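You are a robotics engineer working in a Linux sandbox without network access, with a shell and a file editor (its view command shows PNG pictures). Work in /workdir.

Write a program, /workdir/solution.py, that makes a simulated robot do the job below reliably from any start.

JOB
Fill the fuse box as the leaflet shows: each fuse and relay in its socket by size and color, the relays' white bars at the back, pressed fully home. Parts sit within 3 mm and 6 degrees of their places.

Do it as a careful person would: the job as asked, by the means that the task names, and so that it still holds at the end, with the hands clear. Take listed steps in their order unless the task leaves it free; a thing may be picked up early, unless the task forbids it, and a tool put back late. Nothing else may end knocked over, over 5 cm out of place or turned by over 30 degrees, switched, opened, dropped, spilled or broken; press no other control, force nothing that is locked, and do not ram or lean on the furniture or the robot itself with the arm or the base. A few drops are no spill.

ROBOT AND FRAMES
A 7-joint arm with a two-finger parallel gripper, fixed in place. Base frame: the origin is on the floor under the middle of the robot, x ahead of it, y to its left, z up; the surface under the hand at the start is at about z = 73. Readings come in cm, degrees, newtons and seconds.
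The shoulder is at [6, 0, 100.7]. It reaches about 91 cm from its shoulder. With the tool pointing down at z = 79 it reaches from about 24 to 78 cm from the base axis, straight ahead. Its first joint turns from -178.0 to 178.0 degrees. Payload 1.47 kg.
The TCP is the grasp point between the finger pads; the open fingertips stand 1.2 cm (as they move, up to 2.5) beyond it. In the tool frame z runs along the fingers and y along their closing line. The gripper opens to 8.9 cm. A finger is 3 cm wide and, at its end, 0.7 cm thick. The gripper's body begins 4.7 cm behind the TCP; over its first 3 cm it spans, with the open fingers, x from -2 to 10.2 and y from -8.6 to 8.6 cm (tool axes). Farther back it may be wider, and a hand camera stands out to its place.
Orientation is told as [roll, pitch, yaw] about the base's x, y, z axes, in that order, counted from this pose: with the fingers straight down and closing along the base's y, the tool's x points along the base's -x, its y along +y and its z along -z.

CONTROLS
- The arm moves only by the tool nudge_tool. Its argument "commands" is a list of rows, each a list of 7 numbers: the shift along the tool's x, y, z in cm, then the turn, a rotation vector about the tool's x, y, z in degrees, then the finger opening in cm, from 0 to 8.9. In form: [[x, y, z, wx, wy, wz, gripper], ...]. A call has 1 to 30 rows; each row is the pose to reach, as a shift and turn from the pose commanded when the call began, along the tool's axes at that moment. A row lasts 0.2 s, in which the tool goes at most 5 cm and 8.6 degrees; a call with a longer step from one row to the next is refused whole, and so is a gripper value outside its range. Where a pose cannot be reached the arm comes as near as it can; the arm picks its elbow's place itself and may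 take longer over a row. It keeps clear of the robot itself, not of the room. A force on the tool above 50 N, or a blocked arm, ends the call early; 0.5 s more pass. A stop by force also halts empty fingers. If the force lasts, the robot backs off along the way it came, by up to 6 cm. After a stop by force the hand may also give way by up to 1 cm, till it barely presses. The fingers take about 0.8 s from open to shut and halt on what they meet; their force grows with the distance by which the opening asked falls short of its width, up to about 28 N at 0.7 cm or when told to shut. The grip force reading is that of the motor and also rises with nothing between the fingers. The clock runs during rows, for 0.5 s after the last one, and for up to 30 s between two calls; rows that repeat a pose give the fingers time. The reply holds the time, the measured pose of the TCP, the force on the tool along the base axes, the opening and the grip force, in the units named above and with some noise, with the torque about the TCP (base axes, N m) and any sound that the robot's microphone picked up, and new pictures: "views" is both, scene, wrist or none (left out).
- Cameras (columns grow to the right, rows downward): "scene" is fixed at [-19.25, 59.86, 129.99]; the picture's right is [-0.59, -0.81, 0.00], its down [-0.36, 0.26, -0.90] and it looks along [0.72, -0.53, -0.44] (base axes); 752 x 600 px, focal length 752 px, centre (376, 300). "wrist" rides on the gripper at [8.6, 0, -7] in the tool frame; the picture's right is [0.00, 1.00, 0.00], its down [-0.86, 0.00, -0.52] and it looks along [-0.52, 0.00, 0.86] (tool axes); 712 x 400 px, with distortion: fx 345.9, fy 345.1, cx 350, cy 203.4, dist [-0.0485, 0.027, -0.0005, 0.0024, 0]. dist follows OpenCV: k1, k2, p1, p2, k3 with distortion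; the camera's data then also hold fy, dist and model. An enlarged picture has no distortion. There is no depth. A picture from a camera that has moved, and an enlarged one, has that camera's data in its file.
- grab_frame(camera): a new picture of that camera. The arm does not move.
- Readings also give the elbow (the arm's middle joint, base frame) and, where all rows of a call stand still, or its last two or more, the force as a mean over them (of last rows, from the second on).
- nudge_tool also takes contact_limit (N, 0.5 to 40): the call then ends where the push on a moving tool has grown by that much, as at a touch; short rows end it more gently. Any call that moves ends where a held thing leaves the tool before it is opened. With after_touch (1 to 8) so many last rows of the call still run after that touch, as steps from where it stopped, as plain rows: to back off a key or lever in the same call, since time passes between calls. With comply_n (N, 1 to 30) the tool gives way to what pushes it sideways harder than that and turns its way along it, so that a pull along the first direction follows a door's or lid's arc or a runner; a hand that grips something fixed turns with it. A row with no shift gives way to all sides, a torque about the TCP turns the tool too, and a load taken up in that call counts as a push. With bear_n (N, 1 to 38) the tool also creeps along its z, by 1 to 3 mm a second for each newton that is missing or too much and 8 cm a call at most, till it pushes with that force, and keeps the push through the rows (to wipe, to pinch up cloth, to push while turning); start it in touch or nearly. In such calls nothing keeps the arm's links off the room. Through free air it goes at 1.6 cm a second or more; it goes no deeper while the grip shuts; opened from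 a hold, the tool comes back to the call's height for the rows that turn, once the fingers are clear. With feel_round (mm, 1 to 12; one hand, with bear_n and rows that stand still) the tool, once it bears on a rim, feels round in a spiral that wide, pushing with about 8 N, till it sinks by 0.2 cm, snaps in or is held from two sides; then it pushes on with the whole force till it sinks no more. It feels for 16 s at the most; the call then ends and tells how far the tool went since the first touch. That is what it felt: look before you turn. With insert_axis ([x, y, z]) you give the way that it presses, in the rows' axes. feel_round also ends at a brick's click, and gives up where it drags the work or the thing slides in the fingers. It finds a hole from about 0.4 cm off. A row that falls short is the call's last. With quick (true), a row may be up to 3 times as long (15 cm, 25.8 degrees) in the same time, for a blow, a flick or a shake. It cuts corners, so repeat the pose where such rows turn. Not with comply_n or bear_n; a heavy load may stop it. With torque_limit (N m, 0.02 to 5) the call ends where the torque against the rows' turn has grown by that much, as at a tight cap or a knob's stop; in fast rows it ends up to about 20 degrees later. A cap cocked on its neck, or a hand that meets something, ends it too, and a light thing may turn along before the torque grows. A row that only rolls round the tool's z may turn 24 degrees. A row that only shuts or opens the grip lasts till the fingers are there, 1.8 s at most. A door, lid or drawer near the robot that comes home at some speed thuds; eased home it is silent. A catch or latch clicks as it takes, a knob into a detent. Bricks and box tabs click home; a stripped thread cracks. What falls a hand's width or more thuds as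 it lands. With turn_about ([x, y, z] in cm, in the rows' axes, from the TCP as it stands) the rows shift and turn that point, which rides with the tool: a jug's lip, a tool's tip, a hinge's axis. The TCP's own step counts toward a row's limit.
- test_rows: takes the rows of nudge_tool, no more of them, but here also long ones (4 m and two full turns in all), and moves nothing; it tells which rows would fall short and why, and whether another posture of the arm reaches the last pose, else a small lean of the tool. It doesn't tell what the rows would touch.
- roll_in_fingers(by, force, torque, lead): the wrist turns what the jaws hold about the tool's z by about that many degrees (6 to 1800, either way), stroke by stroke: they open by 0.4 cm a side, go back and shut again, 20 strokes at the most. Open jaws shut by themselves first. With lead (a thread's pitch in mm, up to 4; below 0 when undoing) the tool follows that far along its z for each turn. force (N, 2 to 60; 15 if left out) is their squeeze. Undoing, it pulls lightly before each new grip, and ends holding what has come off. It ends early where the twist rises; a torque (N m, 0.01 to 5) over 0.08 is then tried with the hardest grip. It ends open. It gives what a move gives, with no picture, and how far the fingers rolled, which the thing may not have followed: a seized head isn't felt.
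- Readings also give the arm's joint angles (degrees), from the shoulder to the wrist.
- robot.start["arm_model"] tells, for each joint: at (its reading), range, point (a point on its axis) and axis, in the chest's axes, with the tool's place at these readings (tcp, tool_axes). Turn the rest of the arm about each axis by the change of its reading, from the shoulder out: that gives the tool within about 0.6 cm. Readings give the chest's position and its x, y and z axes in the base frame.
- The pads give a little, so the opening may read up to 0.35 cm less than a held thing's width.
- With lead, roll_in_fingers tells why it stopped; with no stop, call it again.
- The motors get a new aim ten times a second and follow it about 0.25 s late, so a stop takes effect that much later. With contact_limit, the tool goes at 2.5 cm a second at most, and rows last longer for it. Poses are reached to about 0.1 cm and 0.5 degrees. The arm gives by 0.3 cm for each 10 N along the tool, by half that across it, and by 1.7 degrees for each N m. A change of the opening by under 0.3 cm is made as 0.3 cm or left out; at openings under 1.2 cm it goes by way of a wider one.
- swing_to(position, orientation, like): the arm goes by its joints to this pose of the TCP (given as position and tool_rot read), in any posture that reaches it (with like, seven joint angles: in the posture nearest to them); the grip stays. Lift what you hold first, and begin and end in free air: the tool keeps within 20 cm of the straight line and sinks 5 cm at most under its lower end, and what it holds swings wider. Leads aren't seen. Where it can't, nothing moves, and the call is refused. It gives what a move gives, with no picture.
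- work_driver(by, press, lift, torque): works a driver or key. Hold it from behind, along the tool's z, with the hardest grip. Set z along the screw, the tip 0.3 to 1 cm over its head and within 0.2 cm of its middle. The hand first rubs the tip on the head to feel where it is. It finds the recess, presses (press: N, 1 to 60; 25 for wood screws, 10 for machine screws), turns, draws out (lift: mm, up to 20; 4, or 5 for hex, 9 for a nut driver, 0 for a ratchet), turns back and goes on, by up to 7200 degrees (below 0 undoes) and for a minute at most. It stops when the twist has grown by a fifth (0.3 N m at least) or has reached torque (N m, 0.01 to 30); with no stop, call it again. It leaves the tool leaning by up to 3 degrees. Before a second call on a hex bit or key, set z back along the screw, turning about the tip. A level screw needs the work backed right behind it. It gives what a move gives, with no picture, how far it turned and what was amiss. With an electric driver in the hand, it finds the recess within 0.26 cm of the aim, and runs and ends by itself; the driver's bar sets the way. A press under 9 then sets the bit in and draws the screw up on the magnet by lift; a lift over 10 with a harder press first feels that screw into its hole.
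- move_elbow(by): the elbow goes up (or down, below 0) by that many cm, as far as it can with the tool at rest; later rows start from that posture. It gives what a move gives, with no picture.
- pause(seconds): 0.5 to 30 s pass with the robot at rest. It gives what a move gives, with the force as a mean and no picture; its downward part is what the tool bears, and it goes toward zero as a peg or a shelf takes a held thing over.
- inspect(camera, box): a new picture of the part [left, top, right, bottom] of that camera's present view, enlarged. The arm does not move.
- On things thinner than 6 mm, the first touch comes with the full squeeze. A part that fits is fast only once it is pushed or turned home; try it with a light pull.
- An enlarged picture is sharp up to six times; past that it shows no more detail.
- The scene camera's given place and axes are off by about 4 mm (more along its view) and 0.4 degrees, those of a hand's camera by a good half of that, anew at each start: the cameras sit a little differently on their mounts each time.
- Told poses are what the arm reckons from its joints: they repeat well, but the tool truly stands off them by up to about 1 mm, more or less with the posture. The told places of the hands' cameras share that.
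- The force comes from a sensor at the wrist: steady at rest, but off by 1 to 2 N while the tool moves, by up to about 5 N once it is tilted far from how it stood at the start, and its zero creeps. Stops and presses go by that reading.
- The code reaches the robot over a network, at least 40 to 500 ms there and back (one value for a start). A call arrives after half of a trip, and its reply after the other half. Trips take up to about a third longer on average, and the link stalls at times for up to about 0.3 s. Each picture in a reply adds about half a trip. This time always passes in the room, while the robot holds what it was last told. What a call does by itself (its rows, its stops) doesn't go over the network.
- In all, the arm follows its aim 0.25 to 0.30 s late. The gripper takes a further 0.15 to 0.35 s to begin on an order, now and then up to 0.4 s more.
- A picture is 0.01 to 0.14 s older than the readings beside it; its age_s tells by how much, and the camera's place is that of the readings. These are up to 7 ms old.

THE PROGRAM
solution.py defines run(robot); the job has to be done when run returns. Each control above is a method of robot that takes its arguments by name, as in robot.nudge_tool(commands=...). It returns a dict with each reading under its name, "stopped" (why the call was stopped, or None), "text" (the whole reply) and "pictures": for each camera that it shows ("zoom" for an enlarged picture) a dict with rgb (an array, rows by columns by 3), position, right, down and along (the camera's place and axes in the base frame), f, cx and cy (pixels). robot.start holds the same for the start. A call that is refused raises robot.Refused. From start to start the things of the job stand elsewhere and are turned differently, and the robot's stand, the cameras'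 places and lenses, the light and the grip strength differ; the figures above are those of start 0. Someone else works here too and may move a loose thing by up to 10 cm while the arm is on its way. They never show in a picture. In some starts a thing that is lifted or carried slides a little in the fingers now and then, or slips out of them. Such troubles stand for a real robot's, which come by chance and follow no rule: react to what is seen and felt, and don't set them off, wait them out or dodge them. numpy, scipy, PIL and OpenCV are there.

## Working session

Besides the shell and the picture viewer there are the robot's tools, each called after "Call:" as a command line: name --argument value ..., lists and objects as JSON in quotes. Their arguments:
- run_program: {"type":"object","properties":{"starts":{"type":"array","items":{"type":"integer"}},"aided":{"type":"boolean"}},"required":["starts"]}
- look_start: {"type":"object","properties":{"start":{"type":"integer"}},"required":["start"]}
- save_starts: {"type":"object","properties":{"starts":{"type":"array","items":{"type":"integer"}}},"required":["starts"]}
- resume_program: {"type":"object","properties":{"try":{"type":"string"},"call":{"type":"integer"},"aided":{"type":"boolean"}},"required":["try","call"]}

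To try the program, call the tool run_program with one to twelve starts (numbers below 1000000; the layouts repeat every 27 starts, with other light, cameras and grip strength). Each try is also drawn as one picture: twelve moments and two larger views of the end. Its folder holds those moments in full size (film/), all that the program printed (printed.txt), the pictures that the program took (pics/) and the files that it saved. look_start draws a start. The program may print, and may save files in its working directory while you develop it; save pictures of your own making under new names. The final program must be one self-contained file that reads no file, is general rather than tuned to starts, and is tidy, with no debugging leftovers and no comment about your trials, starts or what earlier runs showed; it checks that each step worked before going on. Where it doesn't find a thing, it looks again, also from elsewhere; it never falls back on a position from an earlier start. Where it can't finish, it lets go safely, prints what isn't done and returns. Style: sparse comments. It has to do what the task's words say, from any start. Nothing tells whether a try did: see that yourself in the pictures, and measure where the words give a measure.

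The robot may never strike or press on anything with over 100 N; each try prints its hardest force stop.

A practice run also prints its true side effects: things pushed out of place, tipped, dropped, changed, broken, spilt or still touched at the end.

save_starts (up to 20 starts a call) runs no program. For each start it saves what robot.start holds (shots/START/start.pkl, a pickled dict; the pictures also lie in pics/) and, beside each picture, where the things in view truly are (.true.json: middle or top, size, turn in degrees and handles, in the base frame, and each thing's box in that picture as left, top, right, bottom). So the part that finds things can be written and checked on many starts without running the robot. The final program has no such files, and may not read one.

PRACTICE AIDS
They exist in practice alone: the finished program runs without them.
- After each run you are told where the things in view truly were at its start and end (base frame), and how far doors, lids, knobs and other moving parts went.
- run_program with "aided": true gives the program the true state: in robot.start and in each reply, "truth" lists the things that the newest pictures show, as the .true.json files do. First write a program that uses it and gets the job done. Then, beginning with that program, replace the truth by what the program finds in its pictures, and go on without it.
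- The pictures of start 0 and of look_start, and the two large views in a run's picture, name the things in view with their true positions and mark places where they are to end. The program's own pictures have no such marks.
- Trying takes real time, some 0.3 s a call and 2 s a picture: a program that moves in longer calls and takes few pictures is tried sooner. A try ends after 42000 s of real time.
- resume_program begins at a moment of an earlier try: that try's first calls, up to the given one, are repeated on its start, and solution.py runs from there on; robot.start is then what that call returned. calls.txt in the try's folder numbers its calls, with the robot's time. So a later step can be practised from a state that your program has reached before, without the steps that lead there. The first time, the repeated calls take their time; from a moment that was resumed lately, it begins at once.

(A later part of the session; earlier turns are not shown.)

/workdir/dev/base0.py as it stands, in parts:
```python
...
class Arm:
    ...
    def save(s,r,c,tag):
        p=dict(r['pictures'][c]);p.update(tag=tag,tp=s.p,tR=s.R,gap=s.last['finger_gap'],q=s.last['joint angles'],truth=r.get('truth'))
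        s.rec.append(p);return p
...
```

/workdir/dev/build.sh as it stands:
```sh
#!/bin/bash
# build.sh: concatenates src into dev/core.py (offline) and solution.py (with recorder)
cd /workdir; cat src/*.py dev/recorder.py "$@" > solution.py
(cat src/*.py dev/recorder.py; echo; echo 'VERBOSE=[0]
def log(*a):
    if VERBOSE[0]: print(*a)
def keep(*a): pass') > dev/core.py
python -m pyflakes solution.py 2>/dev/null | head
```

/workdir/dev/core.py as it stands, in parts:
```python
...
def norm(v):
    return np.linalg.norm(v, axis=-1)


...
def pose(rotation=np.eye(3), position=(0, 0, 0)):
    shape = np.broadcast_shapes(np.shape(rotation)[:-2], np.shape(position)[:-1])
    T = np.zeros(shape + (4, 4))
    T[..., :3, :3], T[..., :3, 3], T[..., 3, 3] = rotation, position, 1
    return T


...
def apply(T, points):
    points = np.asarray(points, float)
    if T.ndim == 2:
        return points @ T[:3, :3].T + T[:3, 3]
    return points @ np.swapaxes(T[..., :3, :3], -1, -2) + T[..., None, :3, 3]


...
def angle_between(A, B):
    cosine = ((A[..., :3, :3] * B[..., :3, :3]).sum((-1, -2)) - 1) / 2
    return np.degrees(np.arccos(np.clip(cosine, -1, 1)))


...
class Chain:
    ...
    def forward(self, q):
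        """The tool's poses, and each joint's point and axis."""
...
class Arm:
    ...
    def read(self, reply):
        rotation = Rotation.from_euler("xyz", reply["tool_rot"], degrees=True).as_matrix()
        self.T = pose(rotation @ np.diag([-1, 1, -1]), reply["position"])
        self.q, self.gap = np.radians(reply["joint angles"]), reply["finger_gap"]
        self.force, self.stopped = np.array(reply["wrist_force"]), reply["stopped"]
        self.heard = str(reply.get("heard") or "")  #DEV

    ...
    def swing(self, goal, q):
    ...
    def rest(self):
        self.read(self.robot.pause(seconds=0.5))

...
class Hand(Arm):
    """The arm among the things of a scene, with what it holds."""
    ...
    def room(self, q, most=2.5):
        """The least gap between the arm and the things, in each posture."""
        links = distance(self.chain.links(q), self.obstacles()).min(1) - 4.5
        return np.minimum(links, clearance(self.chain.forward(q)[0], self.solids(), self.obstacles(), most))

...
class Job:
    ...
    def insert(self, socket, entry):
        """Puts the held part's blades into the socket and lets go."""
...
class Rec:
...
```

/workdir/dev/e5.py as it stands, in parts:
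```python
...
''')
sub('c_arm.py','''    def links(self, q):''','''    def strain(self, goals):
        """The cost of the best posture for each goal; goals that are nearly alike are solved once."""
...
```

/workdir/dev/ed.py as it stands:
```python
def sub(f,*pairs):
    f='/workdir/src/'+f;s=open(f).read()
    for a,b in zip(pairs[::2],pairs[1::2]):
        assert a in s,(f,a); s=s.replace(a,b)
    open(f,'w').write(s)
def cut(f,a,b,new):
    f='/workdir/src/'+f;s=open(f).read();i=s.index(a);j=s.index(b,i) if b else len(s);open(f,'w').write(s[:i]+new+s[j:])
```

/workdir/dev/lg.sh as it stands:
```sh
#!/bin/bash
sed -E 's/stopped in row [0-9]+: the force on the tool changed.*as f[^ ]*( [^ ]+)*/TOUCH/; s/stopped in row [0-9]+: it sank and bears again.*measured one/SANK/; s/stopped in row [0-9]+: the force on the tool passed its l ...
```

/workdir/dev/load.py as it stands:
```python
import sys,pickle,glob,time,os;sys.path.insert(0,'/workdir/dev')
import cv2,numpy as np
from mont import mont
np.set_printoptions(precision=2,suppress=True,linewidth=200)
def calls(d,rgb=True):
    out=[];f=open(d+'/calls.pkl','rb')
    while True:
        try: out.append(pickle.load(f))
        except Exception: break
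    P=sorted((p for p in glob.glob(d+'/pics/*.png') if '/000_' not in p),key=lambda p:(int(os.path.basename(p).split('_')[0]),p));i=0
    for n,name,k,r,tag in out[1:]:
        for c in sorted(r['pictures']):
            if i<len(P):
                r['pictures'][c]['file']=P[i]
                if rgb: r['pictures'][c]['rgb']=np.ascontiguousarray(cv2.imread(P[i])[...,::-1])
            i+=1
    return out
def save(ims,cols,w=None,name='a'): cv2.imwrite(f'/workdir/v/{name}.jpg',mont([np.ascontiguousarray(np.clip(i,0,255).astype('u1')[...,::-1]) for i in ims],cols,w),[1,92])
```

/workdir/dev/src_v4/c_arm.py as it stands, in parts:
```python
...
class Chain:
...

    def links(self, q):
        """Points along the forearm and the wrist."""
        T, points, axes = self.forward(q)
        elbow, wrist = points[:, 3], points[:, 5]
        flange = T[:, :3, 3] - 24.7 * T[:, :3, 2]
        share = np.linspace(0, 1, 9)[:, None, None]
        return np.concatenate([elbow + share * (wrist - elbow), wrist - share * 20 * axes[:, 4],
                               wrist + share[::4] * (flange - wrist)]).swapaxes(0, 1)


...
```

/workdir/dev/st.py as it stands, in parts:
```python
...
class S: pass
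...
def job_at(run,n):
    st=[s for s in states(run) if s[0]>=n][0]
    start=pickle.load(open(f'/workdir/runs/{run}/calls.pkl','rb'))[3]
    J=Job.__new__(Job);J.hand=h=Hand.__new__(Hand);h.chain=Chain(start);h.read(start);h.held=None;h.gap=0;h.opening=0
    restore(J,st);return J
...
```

```bash
cd /workdir/dev; python - <<'E'
from st import *
run='028_start116';C=calls('/workdir/runs/'+run,False)
J=job_at(run,651);h=J.hand
for n in range(650,656):
    _,name,k,r,_=C[n];print(n,name,{a:np.round(b,1).tolist() for a,b in k.items() if a!='commands'},r.get('clock'),r.get('position'),r.get('tool_rot'),r.get('joint angles'),r.get('refused'))
print(C[653][3]['text'][:900])
a=np.radians(C[652][3]['joint angles']);b=np.radians(C[653][2]['like'])
q=np.linspace(a,b,21);T=h.chain.forward(q)[0];g=h.room(q,8)
for qq,t,gg in zip(q,T,g): print(np.degrees(qq).round(),t[:3,3],gg.round(2))
E
```

```text
650 nudge_tool {'bear_n': 22, 'comply_n': 3} 1112.5 [57.7, 5.06, 81.7] [0.1, 0.1, 180.0] [5.8, 21.0, -0.2, 116.2, 0.0, 42.8, 5.6] None
651 nudge_tool {} 1113.9 [57.22, 5.06, 83.75] [0.1, -0.8, 180.0] [5.8, 18.5, -0.2, 115.7, 0.1, 46.6, 5.6] None
652 swing_to {'position': [57.2, 5.1, 87.8], 'orientation': [0.1, -0.8, -180.0], 'like': [5.6, 14.8, -0.0, 113.6, -0.0, 52.5, 5.6]} 1116.1 [57.25, 5.07, 87.78] [0.1, -0.8, 180.0] [5.8, 14.8, -0.1, 113.4, 0.0, 52.6, 5.6] None
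653 swing_to {'position': [42.7, 32.2, 83.3], 'orientation': [1.6, 65.1, -81.5], 'like': [9.0, 46.1, 0.9, 115.3, -96.0, -65.0, 19.7]} 1118.3 [60.52, 4.51, 82.39] [10.7, 26.8, -158.4] [10.7, 16.9, -8.3, 135.1, -19.0, -0.5, 3.4] None
654 nudge_tool {} 1120.4 [60.36, 4.89, 85.79] [10.7, 26.9, -158.5] [9.0, 11.6, -5.3, 135.1, -17.1, 4.9, 1.8] None
655 nudge_tool {} 1121.4 [60.09, 5.67, 90.76] [10.2, 26.9, -158.7] [7.9, 4.6, -2.2, 134.0, -12.0, 13.1, -2.2] None
clock: 1118.3
position: [60.52, 4.51, 82.39]
tool_rot: [10.7, 26.8, -158.4]
wrist_force: [0.6, 0.1, -1.6]
torque: [0.0, -0.04, 0.04]
finger_gap: 0.0
finger_force: 22.6
joint angles: [10.7, 16.9, -8.3, 135.1, -19.0, -0.5, 3.4]
elbow: [19.41, 1.8, 127.19]
chest position: [0.03, 0.04, 100.71]
chest axes: [[1.0, 0.0002, -0.0003], [-0.0002, 1.0, -0.0002], [0.0003, 0.0002, 1.0]]
stops so far: 2, the hardest at 76 N
stopped: the force on the tool passed its limit at 76 N (the readings are from after the stop); the commanded pose is now the measured one
[  6.  15.  -0. 113.   0.  53.   6.] [57.28  5.15 87.82] 5.56
[  6.  16.  -0. 113.  -5.  47.   6.] [59.47  4.49 87.19] 4.95
[  6.  18.  -0. 114. -10.  41.   7.] [61.58  4.24 86.72] 4.33
[  6.  20.   0. 114. -14.  35.   8.] [63.56  4.43 86.37] 3.93
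[  6.  21.   0. 114. -19.  29.   8.] [65.34  5.06 86.09] 3.45
[  7.  23.   0. 114. -24.  23.   9.] [66.89  6.11 85.86] 3.17
[  7.  24.   0. 114. -29.  17.  10.] [68.13  7.56 85.62] 2.9
[  7.  26.   0. 114. -34.  11.  11.] [69.01  9.37 85.37] 2.87
[  7.  27.   0. 114. -38.   6.  11.] [69.49 11.47 85.07] 3.93
[  7.  29.   0. 114. -43.  -0.  12.] [69.53 13.81 84.73] 5.27
[  7.  30.   0. 114. -48.  -6.  13.] [69.09 16.31 84.34] 6.1
[  8.  32.   0. 114. -53. -12.  13.] [68.16 18.88 83.92] 6.23
[  8.  34.   0. 115. -58. -18.  14.] [66.74 21.43 83.5 ] 5.82
[  8.  35.   1. 115. -62. -24.  15.] [64.85 23.88 83.08] 5.42
[  8.  37.   1. 115. -67. -30.  16.] [62.51 26.14 82.72] 5.08
[  8.  38.   1. 115. -72. -36.  16.] [59.78 28.14 82.43] 4.83
[  8.  40.   1. 115. -77. -41.  17.] [56.71 29.8  82.26] 4.71
[  8.  41.   1. 115. -82. -47.  18.] [53.38 31.08 82.23] 4.75
[  9.  43.   1. 115. -86. -53.  18.] [49.88 31.92 82.38] 5.04
[  9.  45.   1. 115. -91. -59.  19.] [46.3  32.31 82.73] 5.88
[  9.  46.   1. 115. -96. -65.  20.] [42.75 32.23 83.28] 5.69
```

```bash
cd /workdir/dev; cat > sw.py <<'E'
from st import *
rows=[]
for d in sorted(glob.glob('/workdir/runs/*')):
    if not os.path.exists(d+'/calls.pkl'): continue
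    C=[];f=open(d+'/calls.pkl','rb')
    while True:
        try: C.append(pickle.load(f))
        except Exception: break
    if not C or 'arm_model' not in C[0][3]: continue
    last=None;prev=None
    for i,(n,name,k,r,_) in enumerate(C):
        if name=='swing_to' and 'like' in k and last is not None:
            rows.append(dict(run=os.path.basename(d),n=n,a=np.array(last['joint angles']),like=np.array(k['like']),b=np.array(r['joint angles']) if 'joint angles' in r else None,dt=r['clock']-prev if 'clock' in r and prev is not None else None,prevname=C[i-1][1],stopped=r.get('stopped'),text=r.get('text','')))
        if 'joint angles' in r: last=r
        prev=r.get('clock')
pickle.dump(rows,open('/tmp/sw.pkl','wb'))
print(len(rows),sum(r['b'] is None for r in rows),[(r['run'],r['n'],r['stopped'][:50]) for r in rows if r['stopped']])
import collections
print(collections.Counter(l.split(':')[0] for r in rows for l in r['text'].split('\n')))
print(collections.Counter((r['prevname'],r['dt'] is None) for r in rows))
E
python sw.py
```

```text
18757 381 [('013_start2', 1332, 'the held thing left the tool; the commanded pose i'), ('014_start26', 724, 'the held thing left the tool; the commanded pose i'), ('015_start13', 217, 'the held thing left the tool; the commanded pose i'), ('015_start13', 1351, 'the held thing left the tool; the commanded pose i'), ('015_start8', 1147, 'the held thing left the tool; the commanded pose i'), ('015_start8', 1557, 'the held thing left the tool; the commanded pose i'), ('017_start24', 242, 'the force on the tool passed its limit at 58 N (th'), ('017_start8', 261, 'the held thing left the tool; the commanded pose i'), ('025_start27', 618, 'the held thing left the tool; the commanded pose i'), ('025_start32', 1149, 'the held thing left the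 tool; the commanded pose i'), ('026_start43', 516, 'the held thing left the tool; the commanded pose i'), ('026_start43', 608, 'the held thing left the tool; the commanded pose i'), ('026_start43', 1181, 'the held thing left the tool; the commanded pose i'), ('028_start116', 653, 'the force on the tool passed its limit at 76 N (th'), ('028_start125', 494, 'the held thing left the tool; the commanded pose i'), ('028_start125', 653, 'the held thing left the tool; the commanded pose i'), ('028_start132', 521, 'the held thing left the tool; the commanded pose i'), ('028_start132', 894, 'the held thing left the tool; the commanded pose i')]
Counter({'clock': 18376, 'position': 18376, 'tool_rot': 18376, 'wrist_force': 18376, 'torque': 18376, 'finger_gap': 18376, 'finger_force': 18376, 'joint angles': 18376, 'elbow': 18376, 'chest position': 18376, 'chest axes': 18376, 'stops so far': 11531, '': 381, 'stopped': 18, 'heard': 1})
Counter({('inspect', True): 5381, ('swing_to', False): 5255, ('grab_frame', True): 3914, ('nudge_tool', False): 3567, ('swing_to', True): 571, ('nudge_tool', True): 68, ('pause', False): 1})
```

```bash
cd /workdir/dev; cat > sw2.py <<'E'
from st import *
rows=pickle.load(open('/tmp/sw.pkl','rb'))
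times={}
for run in {r['run'] for r in rows}:
    try: times[run]={int(l.split()[0]):(float(l.split()[1]),l.split()[3]) for l in open(f'/workdir/runs/{run}/calls.txt') if l[0].isdigit()}
    except Exception as e: times[run]={}
R=[r for r in rows if r['b'] is not None and not r['stopped'] and r['prevname']=='swing_to' and r['dt']]
D=np.array([np.abs(r['b']-r['a']) for r in R]);dt=np.array([r['dt'] for r in R])
im=np.full((700,1000,3),255,np.uint8)
for d,t in zip(D,dt): cv2.circle(im,(int(d.max()*3),int(699-t*50)),2,[(255,0,0),(0,160,0),(0,0,255),(200,200,0),(0,200,200),(255,0,255),(0,0,0)][d.argmax()],-1)
save([im],1)
print(open('/workdir/runs/028_start116/calls.txt').read()[:300])
E
python sw2.py; cd ..; dev/lg.sh 017_start24 | grep -B6 -A2 "arm was stopped" | head -20
```

```text
1 0.1 s grab_frame
2 2.3 s nudge_tool
3 5.5 s swing_to
4 6.5 s pause
5 6.6 s grab_frame
6 8.9 s swing_to
7 9.9 s pause
8 10.0 s grab_frame
9 13.8 s swing_to
10 14.9 s pause
11 14.9 s grab_frame
12 16.9 s swing_to
13 18.0 s pause
14 18.0 s grab_frame
15 22.9 s swing_to
16 23.9 s pause
17 24.0 s grab_
 hover [0.02 0.07 0.01] 0.3 0.97 9.1
 settle [0.02 0.06 0.02] 0.12
 gap 2.88 [-1.2 0. 0.4]
 REFUSED 239 swing_to
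 REFUSED 240 swing_to
 CLOSE 241 [ 58.92 -33.69 83.18] [2.5] [-2.7 -4.8 0.5]
 SUPPRESSED Trouble('the arm was stopped: the force on the tool passed its limit at 58 N (the readings are from after the stop); the commanded pose is
 SUPPRESSED Trouble('a place is out of reach') 
LAY pink cartridge fuse
```

View /workdir/v/a.jpg

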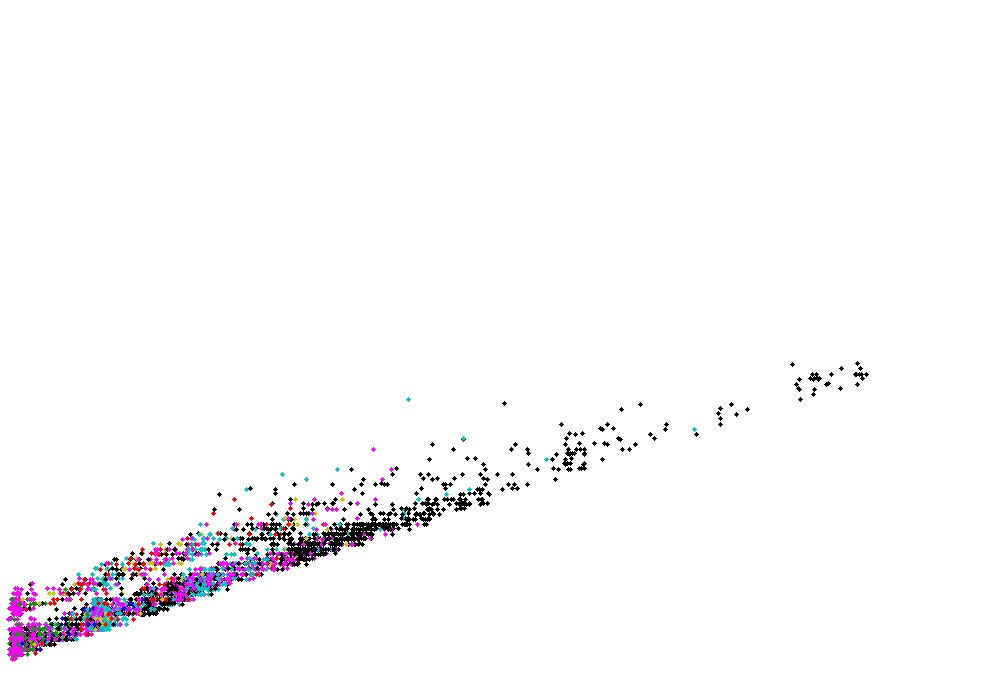

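```bash
cd /workdir/dev; cat > sw3.py <<'E'
from st import *
rows=pickle.load(open('/tmp/sw.pkl','rb'))
J=job_at('028_start116',651);ch=J.hand.chain
def feats(a,b):
    q=np.radians(np.linspace(a,b,41));T=ch.forward(q)[0];p=T[:,:3,3];L=np.linspace(p[0],p[-1],41)
    return norm(p[:,None]-L).min(1).max(),norm(p-L).max(),p[[0,-1],2].min()-p[:,2].min(),np.degrees(q[:,5].min()),np.degrees(q[:,5].max()),np.degrees(q[:,3].max())
for r in rows:
    if r['stopped']:
        d=r['like']-r['a'];m=r['b']-r['a'];s=m@d/(d@d);print(r['run'],r['n'],'frac %.2f off %.1f of %.0f'%(s,np.abs(m-s*d).max(),np.abs(d).max()),np.array(feats(r['a'],r['like'])))
r=[r for r in rows if r['run']=='028_start116' and r['n']==653][0]
for s in (1,1.2,1.4,1.6,1.8,2): q=r['a']+s*(r['b']-r['a']);print(s,q,ch.forward(np.radians(q)[None])[0][0,:3,3])
R=[r for r in rows if r['b'] is not None and not r['stopped'] and r['prevname']=='swing_to' and r['dt']]
ex=np.array([r['dt']-1.0-np.abs(r['b']-r['a']).max()/52 for r in R])
for i in np.argsort(-ex)[:16]: r=R[i];print(r['run'],r['n'],'%.2f'%ex[i],r['a'].round(),r['b'].round(),np.array(feats(r['a'],r['b'])).round(1)[:3])
ok=[r for r in rows if r['b'] is not None and not r['stopped']]
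F=np.array([feats(r['a'],r['b']) for r in ok[-9000:]]);print(np.percentile(F,[0,0.1,1,5,50,90,95,99,99.9,100],axis=0))
print('differs',[(r['run'],r['n'],round(np.abs(r['b']-r['like']).max())) for r in ok if np.abs(r['b']-r['like']).max()>12 and r['run']>'013' and r['run']!='026_start52'])
E
python sw3.py
```

```text
013_start2 1332 frac 0.08 off 12.7 of 123 [  3.23   3.49   0.    81.32 104.1  101.87]
014_start26 724 frac 0.57 off 4.1 of 8 [  0.08   0.08   0.    17.21  24.8  148.61]
015_start13 217 frac -0.00 off 0.1 of 120 [  5.05   6.74   0.36 -42.3    1.52 155.1 ]
015_start13 1351 frac 0.81 off 2.0 of 59 [ 1.79  1.88  0.   32.9  43.8  69.12]
015_start8 1147 frac 0.43 off 1.1 of 188 [  3.06   3.09   0.    32.76  47.9  140.25]
015_start8 1557 frac 0.82 off 5.8 of 100 [  0.76   0.76   0.    72.93  77.1  125.5 ]
017_start24 242 frac 0.78 off 6.2 of 29 [  1.05   1.05   0.11 -13.1   15.96 112.8 ]
017_start8 261 frac 0.98 off 2.6 of 182 [  5.5    5.89   1.08  57.4   60.08 103.48]
025_start27 618 frac 0.28 off 5.6 of 178 [  2.94   2.99   0.    36.3   53.51 142.5 ]
025_start32 1149 frac 0.92 off 1.7 of 6 [  0.05   0.05   0.    75.    78.72 124.99]
026_start43 516 frac 0.11 off 5.5 of 113 [  0.55   0.64   0.06  74.59  83.1  122.2 ]
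026_start43 608 frac 0.99 off 0.6 of 53 [  1.41   1.67   0.    34.    57.08 143.2 ]
026_start43 1181 frac 0.99 off 1.5 of 117 [  1.91   1.93   0.    54.06  57.5  109.7 ]
028_start116 653 frac 0.34 off 21.1 of 118 [ 16.37  19.26   1.05 -65.    52.6  115.31]
028_start125 494 frac 0.60 off 4.0 of 37 [  2.58   2.62   0.    34.3   51.73 141.2 ]
028_start125 653 frac 0.34 off 13.3 of 104 [  0.44   0.44   0.    58.65  62.3  115.  ]
028_start132 521 frac 0.11 off 2.3 of 61 [  3.12   3.12   0.   -18.9   42.05 123.2 ]
028_start132 894 frac 0.57 off 1.0 of 61 [  0.46   1.26   0.    38.78  61.1  139.22]
1 [ 10.7  16.9  -8.3 135.1 -19.   -0.5   3.4] [60.45  4.44 82.42]
1.2 [ 11.68  17.32  -9.94 139.44 -22.8  -11.12   2.96] [59.6   5.87 82.25]
1.4 [ 12.66  17.74 -11.58 143.78 -26.6  -21.74   2.52] [58.17  7.66 82.4 ]
1.6 [ 13.64  18.16 -13.22 148.12 -30.4  -32.36   2.08] [56.17  9.65 82.92]
1.8 [ 14.62  18.58 -14.86 152.46 -34.2  -42.98   1.64] [53.66 11.7  83.85]
2 [ 15.6  19.  -16.5 156.8 -38.  -53.6   1.2] [50.72 13.64 85.25]
016_start20 295 2.38 [-28. -12.   0. 158. -96.   6. -74.] [ 29.  33.   1. 129.  40. -40. -15.] [4.  9.4 0. ]
025_start37 209 1.70 [-54.  17.  -4. 116.  67.  44.  68.] [ 15.  15. -11. 126.  10.  -6.  -4.] [5.7 7.7 2.2]
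026_start52 680 1.69 [-45.  21.   0. 112.  77.  39.  67.] [  4.   4.  -4. 136. -18.  -0.  18.] [3.  5.4 2.1]
016_start20 568 1.67 [ 49.  61.   0.  48. -44.  40.  63.] [  11.   22.    2.   99.   52.   60. -105.] [6.1 7.2 1.7]
025_start34 236 1.62 [ 12.  41.   0.  90.  71.  21. -90.] [  30.   30.  -26.  126.  -12.  -18. -155.] [4.6 5.6 1.5]
017_start11 403 1.60 [-52.  45.   1. 102. -74. -44.  35.] [-18.  48.  -0.  63.  30.  80.  64.] [12.6 22.1  3.1]
026_start51 712 1.59 [ 56.  58.   0.  55. -31.  99. -42.] [ -18.   33.    3.   93.   43.   75. -126.] [3.9 4.2 2.1]
025_start31 438 1.50 [ 75.  25.   0. 114. -48.  92. 149.] [-3. 18. -1. 98. 27. 68. 75.] [4.6 8.  2.4]
015_start8 537 1.44 [-55.  25.  -3. 113.  70.  44.  62.] [-20.  17.   2. 133. -42. -18.  28.] [ 4.7 11.4  3. ]
026_start46 218 1.43 [ -54.   57.    2.   65.   66.   52. -106.] [   3.   14.    1.  128.  -37.    4. -140.] [5.8 7.4 2.1]
015_start8 1434 1.43 [ 64.  26.  -1. 119. -48.  81. 150.] [-12.  11.  -1. 119.  33.  61.  58.] [5.1 6.4 2. ]
028_start132 484 1.43 [ 54.  36.   0.  96. -45.  99. 145.] [-8. 30. -1. 80. 26. 76. 73.] [4.6 7.2 2.5]
026_start46 1194 1.41 [ 63.  26.   0. 120. -49.  82. 151.] [-20.  15.  -1. 113.  31.  66.  53.] [4.4 5.7 1.9]
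015_start14 1920 1.35 [-20.  64.  -2.  40.  -4. 116.  -8.] [ -37.   62.    4.   45.   37.  103. -126.] [2.1 2.5 0.5]
025_start37 530 1.33 [ 55.  64. -40.  55.  13. 133. 155.] [-22.  40.  -2.  62.  24.  88.  63.] [6.4 6.9 2. ]
015_start10 207 1.33 [-56.  17.  -2. 117.  66.  43.  69.] [ 15.  15. -12. 126.   3.  -6.   2.] [5.7 8.  2.2]
[[  0.     0.     0.   -77.5  -73.7   23.8 ]
 [  0.     0.     0.   -66.3  -60.8   36.1 ]
 [  0.     0.     0.   -57.1  -48.1   49.1 ]
 [  0.04   0.04   0.   -46.   -29.1   71.2 ]
 [  1.11   1.36   0.    43.4   58.7  124.9 ]
 [  5.63   7.07   0.9   68.7   84.3  148.1 ]
 [  8.98   9.96   1.99  75.5   91.2  150.8 ]
 [ 14.18  15.35   3.41  89.   103.5  156.5 ]
 [ 16.82  22.9    4.   111.1  119.3  160.2 ]
 [ 17.12  23.35   4.05 126.5  133.1  166.2 ]]
differs [('013_start0', 76, 15), ('013_start0', 158, 13), ('013_start0', 447, 12), ('013_start0', 665, 15), ('013_start0', 834, 12), ('013_start0', 892, 28), ('013_start0', 1148, 13), ('013_start0', 1340, 13), ('013_start0', 1483, 15), ('013_start0', 1484, 14), ('013_start0', 1789, 12), ('013_start0', 2034, 15), ('013_start0', 2035, 15), ('013_start0', 2066, 13), ('013_start0', 2603, 23), ('013_start0', 2664, 15), ('013_start2', 463, 17), ('013_start2', 502, 21), ('013_start2', 687, 13), ('013_start2', 883, 14), ('013_start2', 931, 12), ('013_start2', 952, 16), ('013_start2', 1229, 13), ('013_start2', 1670, 15), ('013_start2', 1677, 15), ('013_start2', 1787, 13), ('013_start2', 1788, 13), ('013_start2', 1877, 30), ('013_start2', 1947, 13), ('013_start2', 1954, 13), ('013_start2', 2130, 13), ('013_start2', 2475, 17), ('014_start1', 82, 14), ('014_start1', 83, 14), ('014_start1', 1076, 12), ('014_start26', 398, 13), ('014_start6', 9, 16), ('014_start6', 158, 26), ('014_start6', 331, 22), ('014_start6',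 413, 14), ('014_start6', 738, 14), ('014_start6', 787, 15), ('014_start6', 919, 15), ('014_start6', 1011, 26), ('014_start6', 1217, 17), ('015_start10', 476, 13), ('015_start10', 748, 26), ('015_start10', 2114, 16), ('015_start10', 2135, 16), ('015_start10', 3236, 22), ('015_start10', 5088, 25), ('015_start12', 9, 13), ('015_start12', 12, 13), ('015_start12', 13, 13), ('015_start12', 270, 23), ('015_start12', 406, 25), ('015_start12', 662, 26), ('015_start12', 778, 28), ('015_start12', 908, 14), ('015_start12', 989, 13), ('015_start12', 1215, 26), ('015_start12', 1514, 22), ('015_start12', 1572, 26), ('015_start12', 1823, 19), ('015_start12', 1925, 19), ('015_start12', 2103, 20), ('015_start12', 2268, 19), ('015_start12', 2435, 21), ('015_start12', 2598, 18), ('015_start12', 2762, 19), ('015_start12', 2841, 21), ('015_start12', 2896, 18), ('015_start12', 2903, 16), ('015_start13', 56, 15), ('015_start13', 1515, 17), ('015_start14', 348, 13), ('015_start14', 782, 15), ('015_start8', 472, 13), ('015_start8', 479, 12), ('015_start8', 809, 16), ('015_start8', 1197, 13), ('015_start8', 1603, 12), ('015_start8', 1604, 13), ('015_start9', 127, 12), ('015_start9', 726, 23), ('015_start9', 796, 25), ('015_start9', 1396, 15), ('015_start9', 1401, 13), ('016_start15', 323, 14), ('016_start17', 367, 14), ('016_start17', 1062, 20), ('016_start17', 1179, 20), ('016_start21', 1106, 14), ('016_start21', 1107, 14), ('016_start21', 1757, 12), ('016_start21', 1758, 12), ('016_start22', 77, 14), ('016_start22', 78, 14), ('016_start22', 300, 14), ('016_start22', 367, 13), ('016_start22', 368, 13), ('016_start22', 396, 14), ('016_start22', 739, 14), ('016_start22', 1190, 16), ('016_start22', 1426, 23), ('016_start23', 13, 19), ('016_start23', 79, 17), ('016_start23', 604, 21), ('016_start23',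 1357, 23), ('016_start23', 1583, 13), ('016_start23', 1779, 15), ('017_start11', 77, 14), ('017_start11', 78, 13), ('017_start11', 422, 13), ('017_start24', 77, 13), ('017_start24', 78, 13), ('017_start25', 12, 20), ('017_start7', 77, 14), ('017_start7', 78, 14), ('017_start7', 183, 22), ('017_start7', 457, 12), ('025_start27', 75, 15), ('025_start27', 128, 12), ('025_start27', 336, 22), ('025_start27', 604, 15), ('025_start27', 1392, 16), ('025_start29', 521, 12), ('025_start29', 731, 12), ('025_start29', 790, 13), ('025_start30', 947, 13), ('025_start31', 131, 15), ('025_start32', 447, 12), ('025_start32', 1268, 25), ('025_start34', 183, 21), ('025_start34', 1085, 15), ('025_start34', 1086, 15), ('025_start45', 55, 15), ('025_start45', 674, 14), ('025_start45', 951, 23), ('026_start38', 80, 14), ('026_start38', 81, 14), ('026_start38', 649, 13), ('026_start39', 13, 21), ('026_start39', 1060, 22), ('026_start41', 345, 13), ('026_start41', 445, 22), ('026_start41', 511, 14), ('026_start43', 300, 13), ('026_start46', 391, 19), ('026_start46', 1115, 13), ('026_start46', 1116, 13), ('026_start51', 77, 14), ('026_start51', 78, 14), ('026_start51', 854, 14), ('026_start51', 962, 13), ('026_start51', 1027, 17), ('028_start114', 13, 20), ('028_start114', 153, 20), ('028_start114', 376, 20), ('028_start114', 522, 16), ('028_start114', 596, 16), ('028_start114', 663, 18), ('028_start114', 864, 15), ('028_start114', 878, 24), ('028_start114', 1031, 18), ('028_start114', 1528, 14), ('028_start114', 1723, 16), ('028_start114', 1950, 25), ('028_start114', 2050, 23), ('028_start114', 2117, 18), ('028_start114', 2238, 22), ('028_start114', 2282, 25), ('028_start116', 1223, 12), ('028_start116', 1227, 13), ('028_start132', 77, 14), ('028_start132', 78, 13), ('028_start132', 586, 12), ('028_start132',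 1451, 22)]
```

```bash
cd /workdir/dev; python - <<'E'
from st import *
rows=pickle.load(open('/tmp/sw.pkl','rb'))
J=job_at('028_start116',651);ch=J.hand.chain
for r in rows:
    if r['stopped']:
        q=np.radians(np.linspace(r['a'],r['like'],201));T=ch.forward(q)[0];S=ch.forward(np.radians(r['b'])[None])[0][0]
        e=norm(T[:,:3,3]-S[:3,3])+angle_between(T,S)/5;i=e.argmin()
        print(r['run'],r['n'],i/200,S[:3,3]-T[i,:3,3],'%.1f'%angle_between(T[i],S),(r['b']-np.degrees(q[i])).round())
E
cat > x_sw.py <<'E'

def run(robot):
    robot = Rec(robot); h = Hand(robot)
    def go(q):
        q = np.radians(q); T = h.chain.forward(q[None])[0][0]; t = robot.last.get('clock'); q0 = h.q
        ok = h.swing(T, q)
        if not ok: h.rest()
        return ok, round(robot.last['clock'] - t, 1), round(np.degrees(np.abs(h.q - q0).max())), round(np.degrees(np.abs(h.q - q).max())), h.stopped
    a = np.array([5.8, 14.8, -0.1, 113.4, 0.0, 52.6, 5.6]); b = np.array([9.0, 46.1, 0.9, 115.3, -96.0, -65.0, 19.7])
    up = np.array([0, -35, 0, 0, 0, 0, 0]); a = a + up; b = b + up
    go(a)
    for f in (0.3, 0.4, 0.5, 0.6, 0.7, 0.8, 0.9, 1.0):
        c = a + f * (b - a); p = h.chain.forward(np.radians(np.linspace(a, c, 21)))[0][:, :3, 3]
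        print(f, 'bow %.1f len %.0f' % (norm(p - np.linspace(p[0], p[-1], 21)).max(), norm(np.diff(p, axis=0)).sum()), go(c), go(a), go(c), go(a))
    print([go(a + f * (b - a)) for f in (0.25, 0.5, 0.75, 1)])
E
./build.sh dev/x_sw.py
```

```text
013_start2 1332 0.08 [0.35 0.01 0.21] 10.4 [  4.  -8.  -4.  13.  -3. -10.   6.]
014_start26 724 0.995 [-0.   -0.02 -0.01] 0.2 [ 7.  0. -6. -0.  1.  0. -1.]
015_start13 217 0.0 [ 0.01 -0.01  0.04] 0.1 [ 0.  0.  0.  0.  0. -0.  0.]
015_start13 1351 0.765 [-0.13  0.03 -0.04] 3.3 [-2. -0.  2.  0.  2. -1. -2.]
015_start8 1147 0.435 [-0.18  0.33  0.01] 0.7 [-1. -0.  1.  0. -0. -0. -0.]
015_start8 1557 0.805 [-0.07 -0.01 -0.02] 7.1 [ 3. -4. -0.  3. -3. -6.  2.]
017_start24 242 0.555 [ 0.44 -3.25  2.89] 7.9 [ 6. -1. -6. -3.  4.  6. -4.]
017_start8 261 0.96 [-0.01  0.07 -0.03] 3.3 [ 2. -1. -2.  2. -3. -3.  3.]
025_start27 618 0.285 [ 0.17  0.18 -0.01] 0.5 [-5.  0.  6. -0. -1. -0.  1.]
025_start32 1149 0.995 [-0.09 -0.08 -0.01] 0.2 [ 2. -0. -2.  0.  1. -0. -0.]
026_start43 516 0.135 [0.28 0.02 0.11] 6.1 [ 2. -4. -1.  4.  2. -5. -3.]
026_start43 608 0.99 [-0.07 -0.14 -0.06] 0.3 [-1.  0.  1.  0. -1.  0.  0.]
026_start43 1181 0.985 [-0.09 -0.   -0.1 ] 0.2 [ 1. -0. -1.  0.  1. -0. -0.]
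028_start116 653 0.165 [-3.66 -0.14 -3.86] 16.5 [  4.  -3.  -8.  21.  -3. -34.  -5.]
028_start125 494 0.65 [-0.54  0.55 -0.15] 1.0 [-4. -1.  4.  1. -0.  0.  0.]
028_start125 653 0.4 [ 0.01 -0.03  0.1 ] 12.4 [ -4.  -6.   1.   9.  -3. -13.   8.]
028_start132 521 0.11 [ 0.04 -0.05  0.03] 0.5 [-2. -0.  2. -0. -2.  0.  1.]
028_start132 894 0.57 [-0.07  0.01 -0.03] 0.1 [ 1. -0. -1.  0.  1. -0. -0.]
```

Call:
resume_program --try "028_start116" --call 652 --aided true

```text
start 116: the program crashed; ended at 1139 s after 2 calls; force stops 1, the hardest at 50 N; side effects: none; picture: runs/029_start116/film.png
truly, at the start (base frame, cm): black large relay middle [47.9, -43.8, 74.4], turned 6.0 degrees; grey large relay middle [62.2, -43.6, 74.4], turned -60.0 degrees; grey large relay middle [58.5, 28.5, 75.5], turned 180.0 degrees; black large relay middle [75.6, 22.2, 74.4], turned -29.0 degrees; blue small relay middle [64.1, -22.7, 75.5], turned 180.0 degrees; black small relay middle [40.4, 25.8, 73.8], turned 122.0 degrees; blue small relay middle [64.1, -34.3, 75.5], turned -90.0 degrees; black small relay middle [69.8, 28.1, 73.8], turned -10.0 degrees; pink cartridge fuse middle [77.4, -30.2, 73.6], turned 113.0 degrees; green cartridge fuse middle [64.1, 34.3, 75.3], turned 90.0 degrees; red cartridge fuse middle [42.5, 34.5, 73.6], turned 7.0 degrees; pink cartridge fuse middle [58.5, 34.3, 75.3], turned 90.0 degrees; yellow cartridge fuse middle [39.2, 5.4, 73.6], turned -146.0 degrees; green cartridge fuse middle [62.2, 15.7, 73.6], turned 17.0 degrees; orange maxi fuse middle [35.4, -24.5, 73.4], turned 42.0 degrees; yellow maxi fuse middle [58.5, -22.7, 75.3], turned -90.0 degrees
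truly, at the end (base frame, cm): black large relay middle [65.7, -7.8, 78.0], turned -180.0 degrees; grey large relay middle [65.7, -2.6, 78.0], turned -180.0 degrees; grey large relay middle [65.7, 2.6, 78.0], turned 180.0 degrees; black large relay middle [65.7, 7.8, 78.0], turned 180.0 degrees; blue small relay middle [61.5, 7.8, 78.0], turned -179.0 degrees; black small relay middle [61.5, -7.8, 78.0], turned 180.0 degrees; blue small relay middle [61.5, -2.6, 78.0], turned 180.0 degrees; black small relay middle [61.5, 2.6, 78.0], turned 180.0 degrees; pink cartridge fuse middle [77.4, -30.2, 73.6], turned 113.0 degrees; green cartridge fuse middle [57.7, 5.1, 77.8], turned -180.0 degrees; red cartridge fuse middle [42.5, 34.5, 73.6], turned 7.0 degrees; pink cartridge fuse middle [57.7, 8.5, 77.7], turned -180.0 degrees; yellow cartridge fuse middle [39.2, 5.4, 73.6], turned -146.0 degrees; green cartridge fuse middle [62.2, 15.7, 73.6], turned 17.0 degrees; orange maxi fuse middle [35.4, -24.5, 73.4], turned 42.0 degrees; yellow maxi fuse middle [58.5, -22.7, 75.3], turned -90.0 degrees
Traceback (most recent call last):
  File "solution.py", line 1910, in run
    go(a)
    ~~^^^
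  File "solution.py", line 1907, in go
    return ok, round(robot.last['clock'] - t, 1), round(np.degrees(np.abs(h.q - q0).max())), round(np.degrees(np.abs(h.q - q).max())), h.stopped
                     ~~~~~~~~~~~~~~~~~~~~^~~
TypeError: unsupported operand type(s) for -: 'float' and 'NoneType'
```

```bash
cd /workdir/dev; sed -i 's/h = Hand(robot)$/h = Hand(robot); h.rest()/' x_sw.py; ./build.sh dev/x_sw.py
```

```text
(no output)
```

Call:
resume_program --try "028_start116" --call 652 --aided true

```text
start 116: the program ran to its end; ended at 1220 s after 39 calls; force stops 0; side effects: none; picture: runs/030_start116/film.png
truly, at the start (base frame, cm): black large relay middle [47.9, -43.8, 74.4], turned 6.0 degrees; grey large relay middle [62.2, -43.6, 74.4], turned -60.0 degrees; grey large relay middle [58.5, 28.5, 75.5], turned 180.0 degrees; black large relay middle [75.6, 22.2, 74.4], turned -29.0 degrees; blue small relay middle [64.1, -22.7, 75.5], turned 180.0 degrees; black small relay middle [40.4, 25.8, 73.8], turned 122.0 degrees; blue small relay middle [64.1, -34.3, 75.5], turned -90.0 degrees; black small relay middle [69.8, 28.1, 73.8], turned -10.0 degrees; pink cartridge fuse middle [77.4, -30.2, 73.6], turned 113.0 degrees; green cartridge fuse middle [64.1, 34.3, 75.3], turned 90.0 degrees; red cartridge fuse middle [42.5, 34.5, 73.6], turned 7.0 degrees; pink cartridge fuse middle [58.5, 34.3, 75.3], turned 90.0 degrees; yellow cartridge fuse middle [39.2, 5.4, 73.6], turned -146.0 degrees; green cartridge fuse middle [62.2, 15.7, 73.6], turned 17.0 degrees; orange maxi fuse middle [35.4, -24.5, 73.4], turned 42.0 degrees; yellow maxi fuse middle [58.5, -22.7, 75.3], turned -90.0 degrees
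truly, at the end (base frame, cm): black large relay middle [65.7, -7.8, 78.0], turned -180.0 degrees; grey large relay middle [65.7, -2.6, 78.0], turned -180.0 degrees; grey large relay middle [65.7, 2.6, 78.0], turned 180.0 degrees; black large relay middle [65.7, 7.8, 78.0], turned 180.0 degrees; blue small relay middle [61.5, 7.8, 78.0], turned -179.0 degrees; black small relay middle [61.5, -7.8, 78.0], turned 180.0 degrees; blue small relay middle [61.5, -2.6, 78.0], turned 180.0 degrees; black small relay middle [61.5, 2.6, 78.0], turned 180.0 degrees; pink cartridge fuse middle [77.4, -30.2, 73.6], turned 113.0 degrees; green cartridge fuse middle [57.7, 5.1, 77.8], turned -180.0 degrees; red cartridge fuse middle [42.5, 34.5, 73.6], turned 7.0 degrees; pink cartridge fuse middle [57.7, 8.5, 77.7], turned -180.0 degrees; yellow cartridge fuse middle [39.2, 5.4, 73.6], turned -146.0 degrees; green cartridge fuse middle [62.2, 15.7, 73.6], turned 17.0 degrees; orange maxi fuse middle [35.4, -24.5, 73.4], turned 42.0 degrees; yellow maxi fuse middle [58.5, -22.7, 75.3], turned -90.0 degrees
0.3 bow 2.1 len 12 (True, 1.5, 35, 2, None) (True, 1.5, 35, 0, None) (True, 1.4, 35, 1, None) (True, 1.6, 35, 0, None)
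0.4 bow 3.8 len 17 (True, 1.7, 47, 2, None) (True, 1.7, 47, 1, None) (True, 1.8, 47, 2, None) (True, 1.8, 47, 0, None)
0.5 bow 5.9 len 21 (True, 1.9, 59, 5, None) (True, 1.9, 59, 0, None) (True, 2.0, 58, 3, None) (True, 1.9, 58, 0, None)
0.6 bow 8.4 len 27 (True, 2.1, 70, 2, None) (True, 2.2, 70, 0, None) (True, 2.1, 70, 3, None) (True, 2.2, 70, 0, None)
0.7 bow 11.1 len 34 (True, 2.3, 82, 2, None) (True, 2.4, 82, 0, None) (True, 2.4, 82, 3, None) (True, 2.4, 82, 0, None)
0.8 bow 13.8 len 40 (True, 2.6, 94, 1, None) (True, 2.6, 94, 0, None) (True, 2.6, 93, 4, None) (True, 2.6, 94, 0, None)
0.9 bow 16.6 len 48 (True, 3.0, 107, 6, None) (True, 2.9, 106, 0, None) (True, 2.8, 106, 2, None) (True, 2.9, 106, 0, None)
1.0 bow 19.2 len 55 (True, 3.4, 117, 1, None) (True, 3.5, 117, 0, None) (True, 3.5, 118, 0, None) (True, 3.4, 118, 2, None)
[(True, 1.4, 30, 4, None), (True, 1.3, 29, 4, None), (True, 1.4, 29, 2, None), (True, 1.3, 29, 4, None)]
```

```bash
cd /workdir && python - <<'E'
import sys;sys.path.insert(0,'dev')
from ed import *
sub('c_arm.py','''    def links(self, q):''','''    def bow(self, a, b):
        """How far a swing between two postures takes the hand off the straight way; height counts double."""
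        T = self.forward(np.linspace(a, b, 3))[0]
        straight = pose(Rotation.from_matrix(T[::2, :3, :3]).mean().as_matrix(), T[::2, :3, 3].mean(0))
        points = [(0, 0, 3), (9, 0, -7), (0, 5, -7), (0, -5, -7)]
        return norm((apply(T[1], points) - apply(straight, points)) * (1, 1, 2)).max()

    def links(self, q):''')
E
dev/build.sh; cd dev; python - <<'E'
from st import *
rows=[r for r in pickle.load(open('/tmp/sw.pkl','rb')) if r['run'] in('028_start116','026_start41','028_start117')]
J=job_at('028_start116',651);ch=J.hand.chain
def legs(a,b,t,d=0):
    if ch.bow(a,b)<t: return [d]
    m=(a+b)/2;return legs(a,m,t,d+1)+legs(m,b,t,d+1)
ok=[r for r in rows if r['b'] is not None]
for t in (2,3,4,6):
    L=sum((legs(np.radians(r['a']),np.radians(r['like']),t) for r in ok),[]);print(t,len(ok),len(L),np.bincount(L))
allr=pickle.load(open('/tmp/sw.pkl','rb'))
print('refused bows',np.percentile([ch.bow(np.radians(r['a']),np.radians(r['like'])) for r in allr if r['b'] is None and r['run']!='026_start52'],[0,2,5,10,25,50]))
print('short bows',np.max([ch.bow(np.radians(r['a']),np.radians(r['like'])) for r in allr if np.abs(r['a']-r['like']).max()<17.2]))
for r in allr:
    if r['stopped']: print(r['run'],r['n'],ch.bow(np.radians(r['a']),np.radians(r['like'])).round(1),end='; ')
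E
```

```text
2 843 1530 [451 527 476  76]
3 843 1303 [540 477 230  56]
4 843 1161 [600 419 126  16]
6 843 1056 [653 357  46]
refused bows [ 0.18  0.82  2.35  3.    5.2  10.89]
short bows 2.0557777426998234
013_start2 1332 12.0; 014_start26 724 0.1; 015_start13 217 19.6; 015_start13 1351 2.1; 015_start8 1147 3.3; 015_start8 1557 1.5; 017_start24 242 1.2; 017_start8 261 10.3; 025_start27 618 20.2; 025_start32 1149 0.1; 026_start43 516 2.0; 026_start43 608 2.1; 026_start43 1181 2.0; 028_start116 653 20.8; 028_start125 494 2.6; 028_start125 653 3.6; 028_start132 521 4.3; 028_start132 894 1.5; 
```

```bash
cd /workdir; dev/lg.sh 028_start114 150 > /tmp/l.txt; grep -n -v -E "settle|posture|press|touch|felt|over [0-9]|down|box error|held|REFUSED|leaflet|check|load" /tmp/l.txt | sed -n '28,62p' | cut -c1-150; grep -n -E "TROUBLE|survey" /tmp/l.txt | cut -c1-70
```

```text
30: seen [78.72 22.23 73.78] 3 None cartridge fuse [80.66 24.05 73.66] [ 0.99 -0.16 0.04] 0.52 21 0.49 0.50 0.52
31: seen [22.49 37.53 73.78] 3 None cartridge fuse [19.31 37.2 73.77] [0.13 0.14 0.98] 0.41 28 0.27 0.36 0.32
32: seen [70.7 -4.51 73.78] 3 grey large relay [70.88 -4.52 74.5 ] [1. 0.09 0. ] 0.52 59 0.50 0.52 0.65
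33: seen [77.22 16.49 73.78] 3 grey large relay [78.39 14.45 75.46] [0.02 0.07 1. ] 0.46 37 0.44 0.46 0.48
34: seen [68.74 42.24 73.78] 3 green cartridge fuse [70.78 44.26 73.63] [ 0. 1. -0.01] 0.95 31 0.60 0.95 0.67
35: seen [32.71 9.77 73.78] 3 None cartridge fuse [29.13 6.29 74.6 ] [ 1. -0.02 -0.06] 0.16 8 0.15 0.15 0.15
36: seen [ 67.68 -27.76 73.78] 3 pink cartridge fuse [ 64. -29.5 75.84] [ 0.01 -0. 1. ] 0.94 18 0.63 0.93 0.63
37: seen [ 69.92 -34.51 73.78] 3 blue small relay [ 72.07 -35.71 73.76] [-0. -1. -0.01] 0.95 32 0.74 0.95 0.93
38: seen [ 49.67 -32.49 73.78] 3 None small relay [ 51.81 -33.47 73.85] [-1. 0. -0.01] 0.64 24 0.67 0.64 0.67
39: seen [74.71 7.99 73.78] 3 yellow maxi fuse [77.07 10.17 75.08] [ 0.03 -0.17 0.99] 0.72 29 0.61 0.71 0.61
40: seen [54.47 17.75 74.28] 3 yellow cartridge fuse [54.83 17.66 74.11] [ 0. 1. -0.01] 0.9 33
41:SOCKET large relay 1 (black) call 330 time (733, 257, 213)
42: pick 330 black large relay [64.05 27.72 76.05] cost 1.4 width 2.8 open 4.0 skew 0 lean 1 -> 0
43: hover [ 0.04 -0.03 0.01] 0.8 0.98 15.1
45: gap 2.79 [-0.8 0.4 0.2]
63:SOCKET large relay 2 (grey) call 361 time (797, 265, 213)
64: pick 361 grey large relay [51.29 8.51 78.52] cost 6.7 width 2.8 open 4.0 skew 0 lean 45 -> 50
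65: hover [-0.14 0. 0.02] 0.6 0.54 15.9
67: gap 0.0 [-0.9 -0.4 0.4]
68:TROUBLE 368 the fingers did not close on the part 
71: survey 414 17 15 30 [array([ 58.44, -23.31]), array([58.65, 33.5 ])]
72: seen [58.48 33.5 75.58] 3 grey large relay [58.45 33.49 76.1 ] [0.01 0. 1. ] 0.92 48
73: seen [48.46 12.26 73.78] 3 black large relay [51.13 12.46 74.42] [-1. -0.01 -0.02] 0.81 25 0.72 0.81 0.71
74: seen [52.44 -9.99 73.78] 3 yellow maxi fuse [52.65 -8.69 73.89] [-0. 1. 0.] 0.91 44
75: seen [ 53.67 -39.24 73.78] 3 grey large relay [ 54.78 -39.34 74.38] [-1. 0. -0.] 0.81 56
76: seen [49.99 42.51 73.78] 3 yellow cartridge fuse [51.5 43.8 73.98] [ 0.97 -0.25 -0.02] 0.72 15 0.58 0.69 0.51
77: seen [ 49.68 -20.74 73.78] 3 orange maxi fuse [ 46.52 -19.14 73.44] [-0. 1. -0.01] 0.93 42 0.42 0.93 0.44
78: seen [79.47 24.98 73.78] 3 grey large relay [82.4 25.12 74.43] [-1. 0.01 0.04] 0.56 13 0.39 0.55 0.42
79: seen [49.98 26.76 73.78] 3 yellow cartridge fuse [51.46 25.58 73.88] [-1. 0.07 -0.01] 0.6 6 0.37 0.38 0.60
80: seen [ 67.68 -27.51 73.78] 3 pink cartridge fuse [ 63.97 -29.5 75.84] [ 0.01 -0.01 1. ] 0.94 19 0.68 0.94 0.68
81: seen [77.72 18.48 73.78] 3 None cartridge fuse [79.04 17.26 73.84] [ 0.96 0.18 -0.22] 0.49 19 0.56 0.41 0.49
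82: seen [48.46 7.76 73.78] 3 grey large relay [51.42 7.85 78.3 ] [-1. -0.02 -0.08] 0.65 37 0.74 0.65 0.69
83: seen [ 49.67 -32.24 73.78] 3 None small relay [ 51.49 -33.11 73.76] [-0.01 -1. 0. ] 0.7 19 0.70 0.69 0.61
84: seen [ 49.94 -16.74 73.78] 3 orange maxi fuse [ 46.96 -19.44 73.38] [ 0.03 -0.99 0.11] 0.62 22 0.38 0.63 0.40
85: seen [76.21 13.49 73.78] 3 grey large relay [78.01 13.33 75.26] [0.05 0.1 0.99] 0.5 38 0.50 0.45 0.60
5: survey 69 0 0 33 [array([ 58.44, -23.41]), array([58.29, 33.5 ])]
68:TROUBLE 368 the fingers did not close on the part 
71: survey 414 17 15 30 [array([ 58.44, -23.31]), array([58.65, 33.5 ]
118:TROUBLE 657 the part is no longer where it was 
120: survey 707 17 16 28 [array([ 58.41, -23.49]), array([58.42, 33.45
198:TROUBLE 872 no clear way leads there 
201: survey 916 14 12 21 [array([ 58.35, -23.33]), array([58.39, 33.49
600:TROUBLE 1942 the fingers did not close on the part 
603: survey 1991 1 1 13 [array([58.43, 33.5 ]), array([ 58.48, -23.46]
631:TROUBLE 2043 the fingers did not close on the part 
634: survey 2094 0 0 10 [array([58.42, 33.46]), array([ 58.37, -23.47]
641:TROUBLE 2110 the fingers did not close on the part 
643: survey 2155 0 0 10 [array([ 58.39, -23.3 ]), array([58.38, 33.5 ]
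695: survey 2280 0 0 12 [array([58.48, 33.48]), array([ 58.49, -23.49]
```

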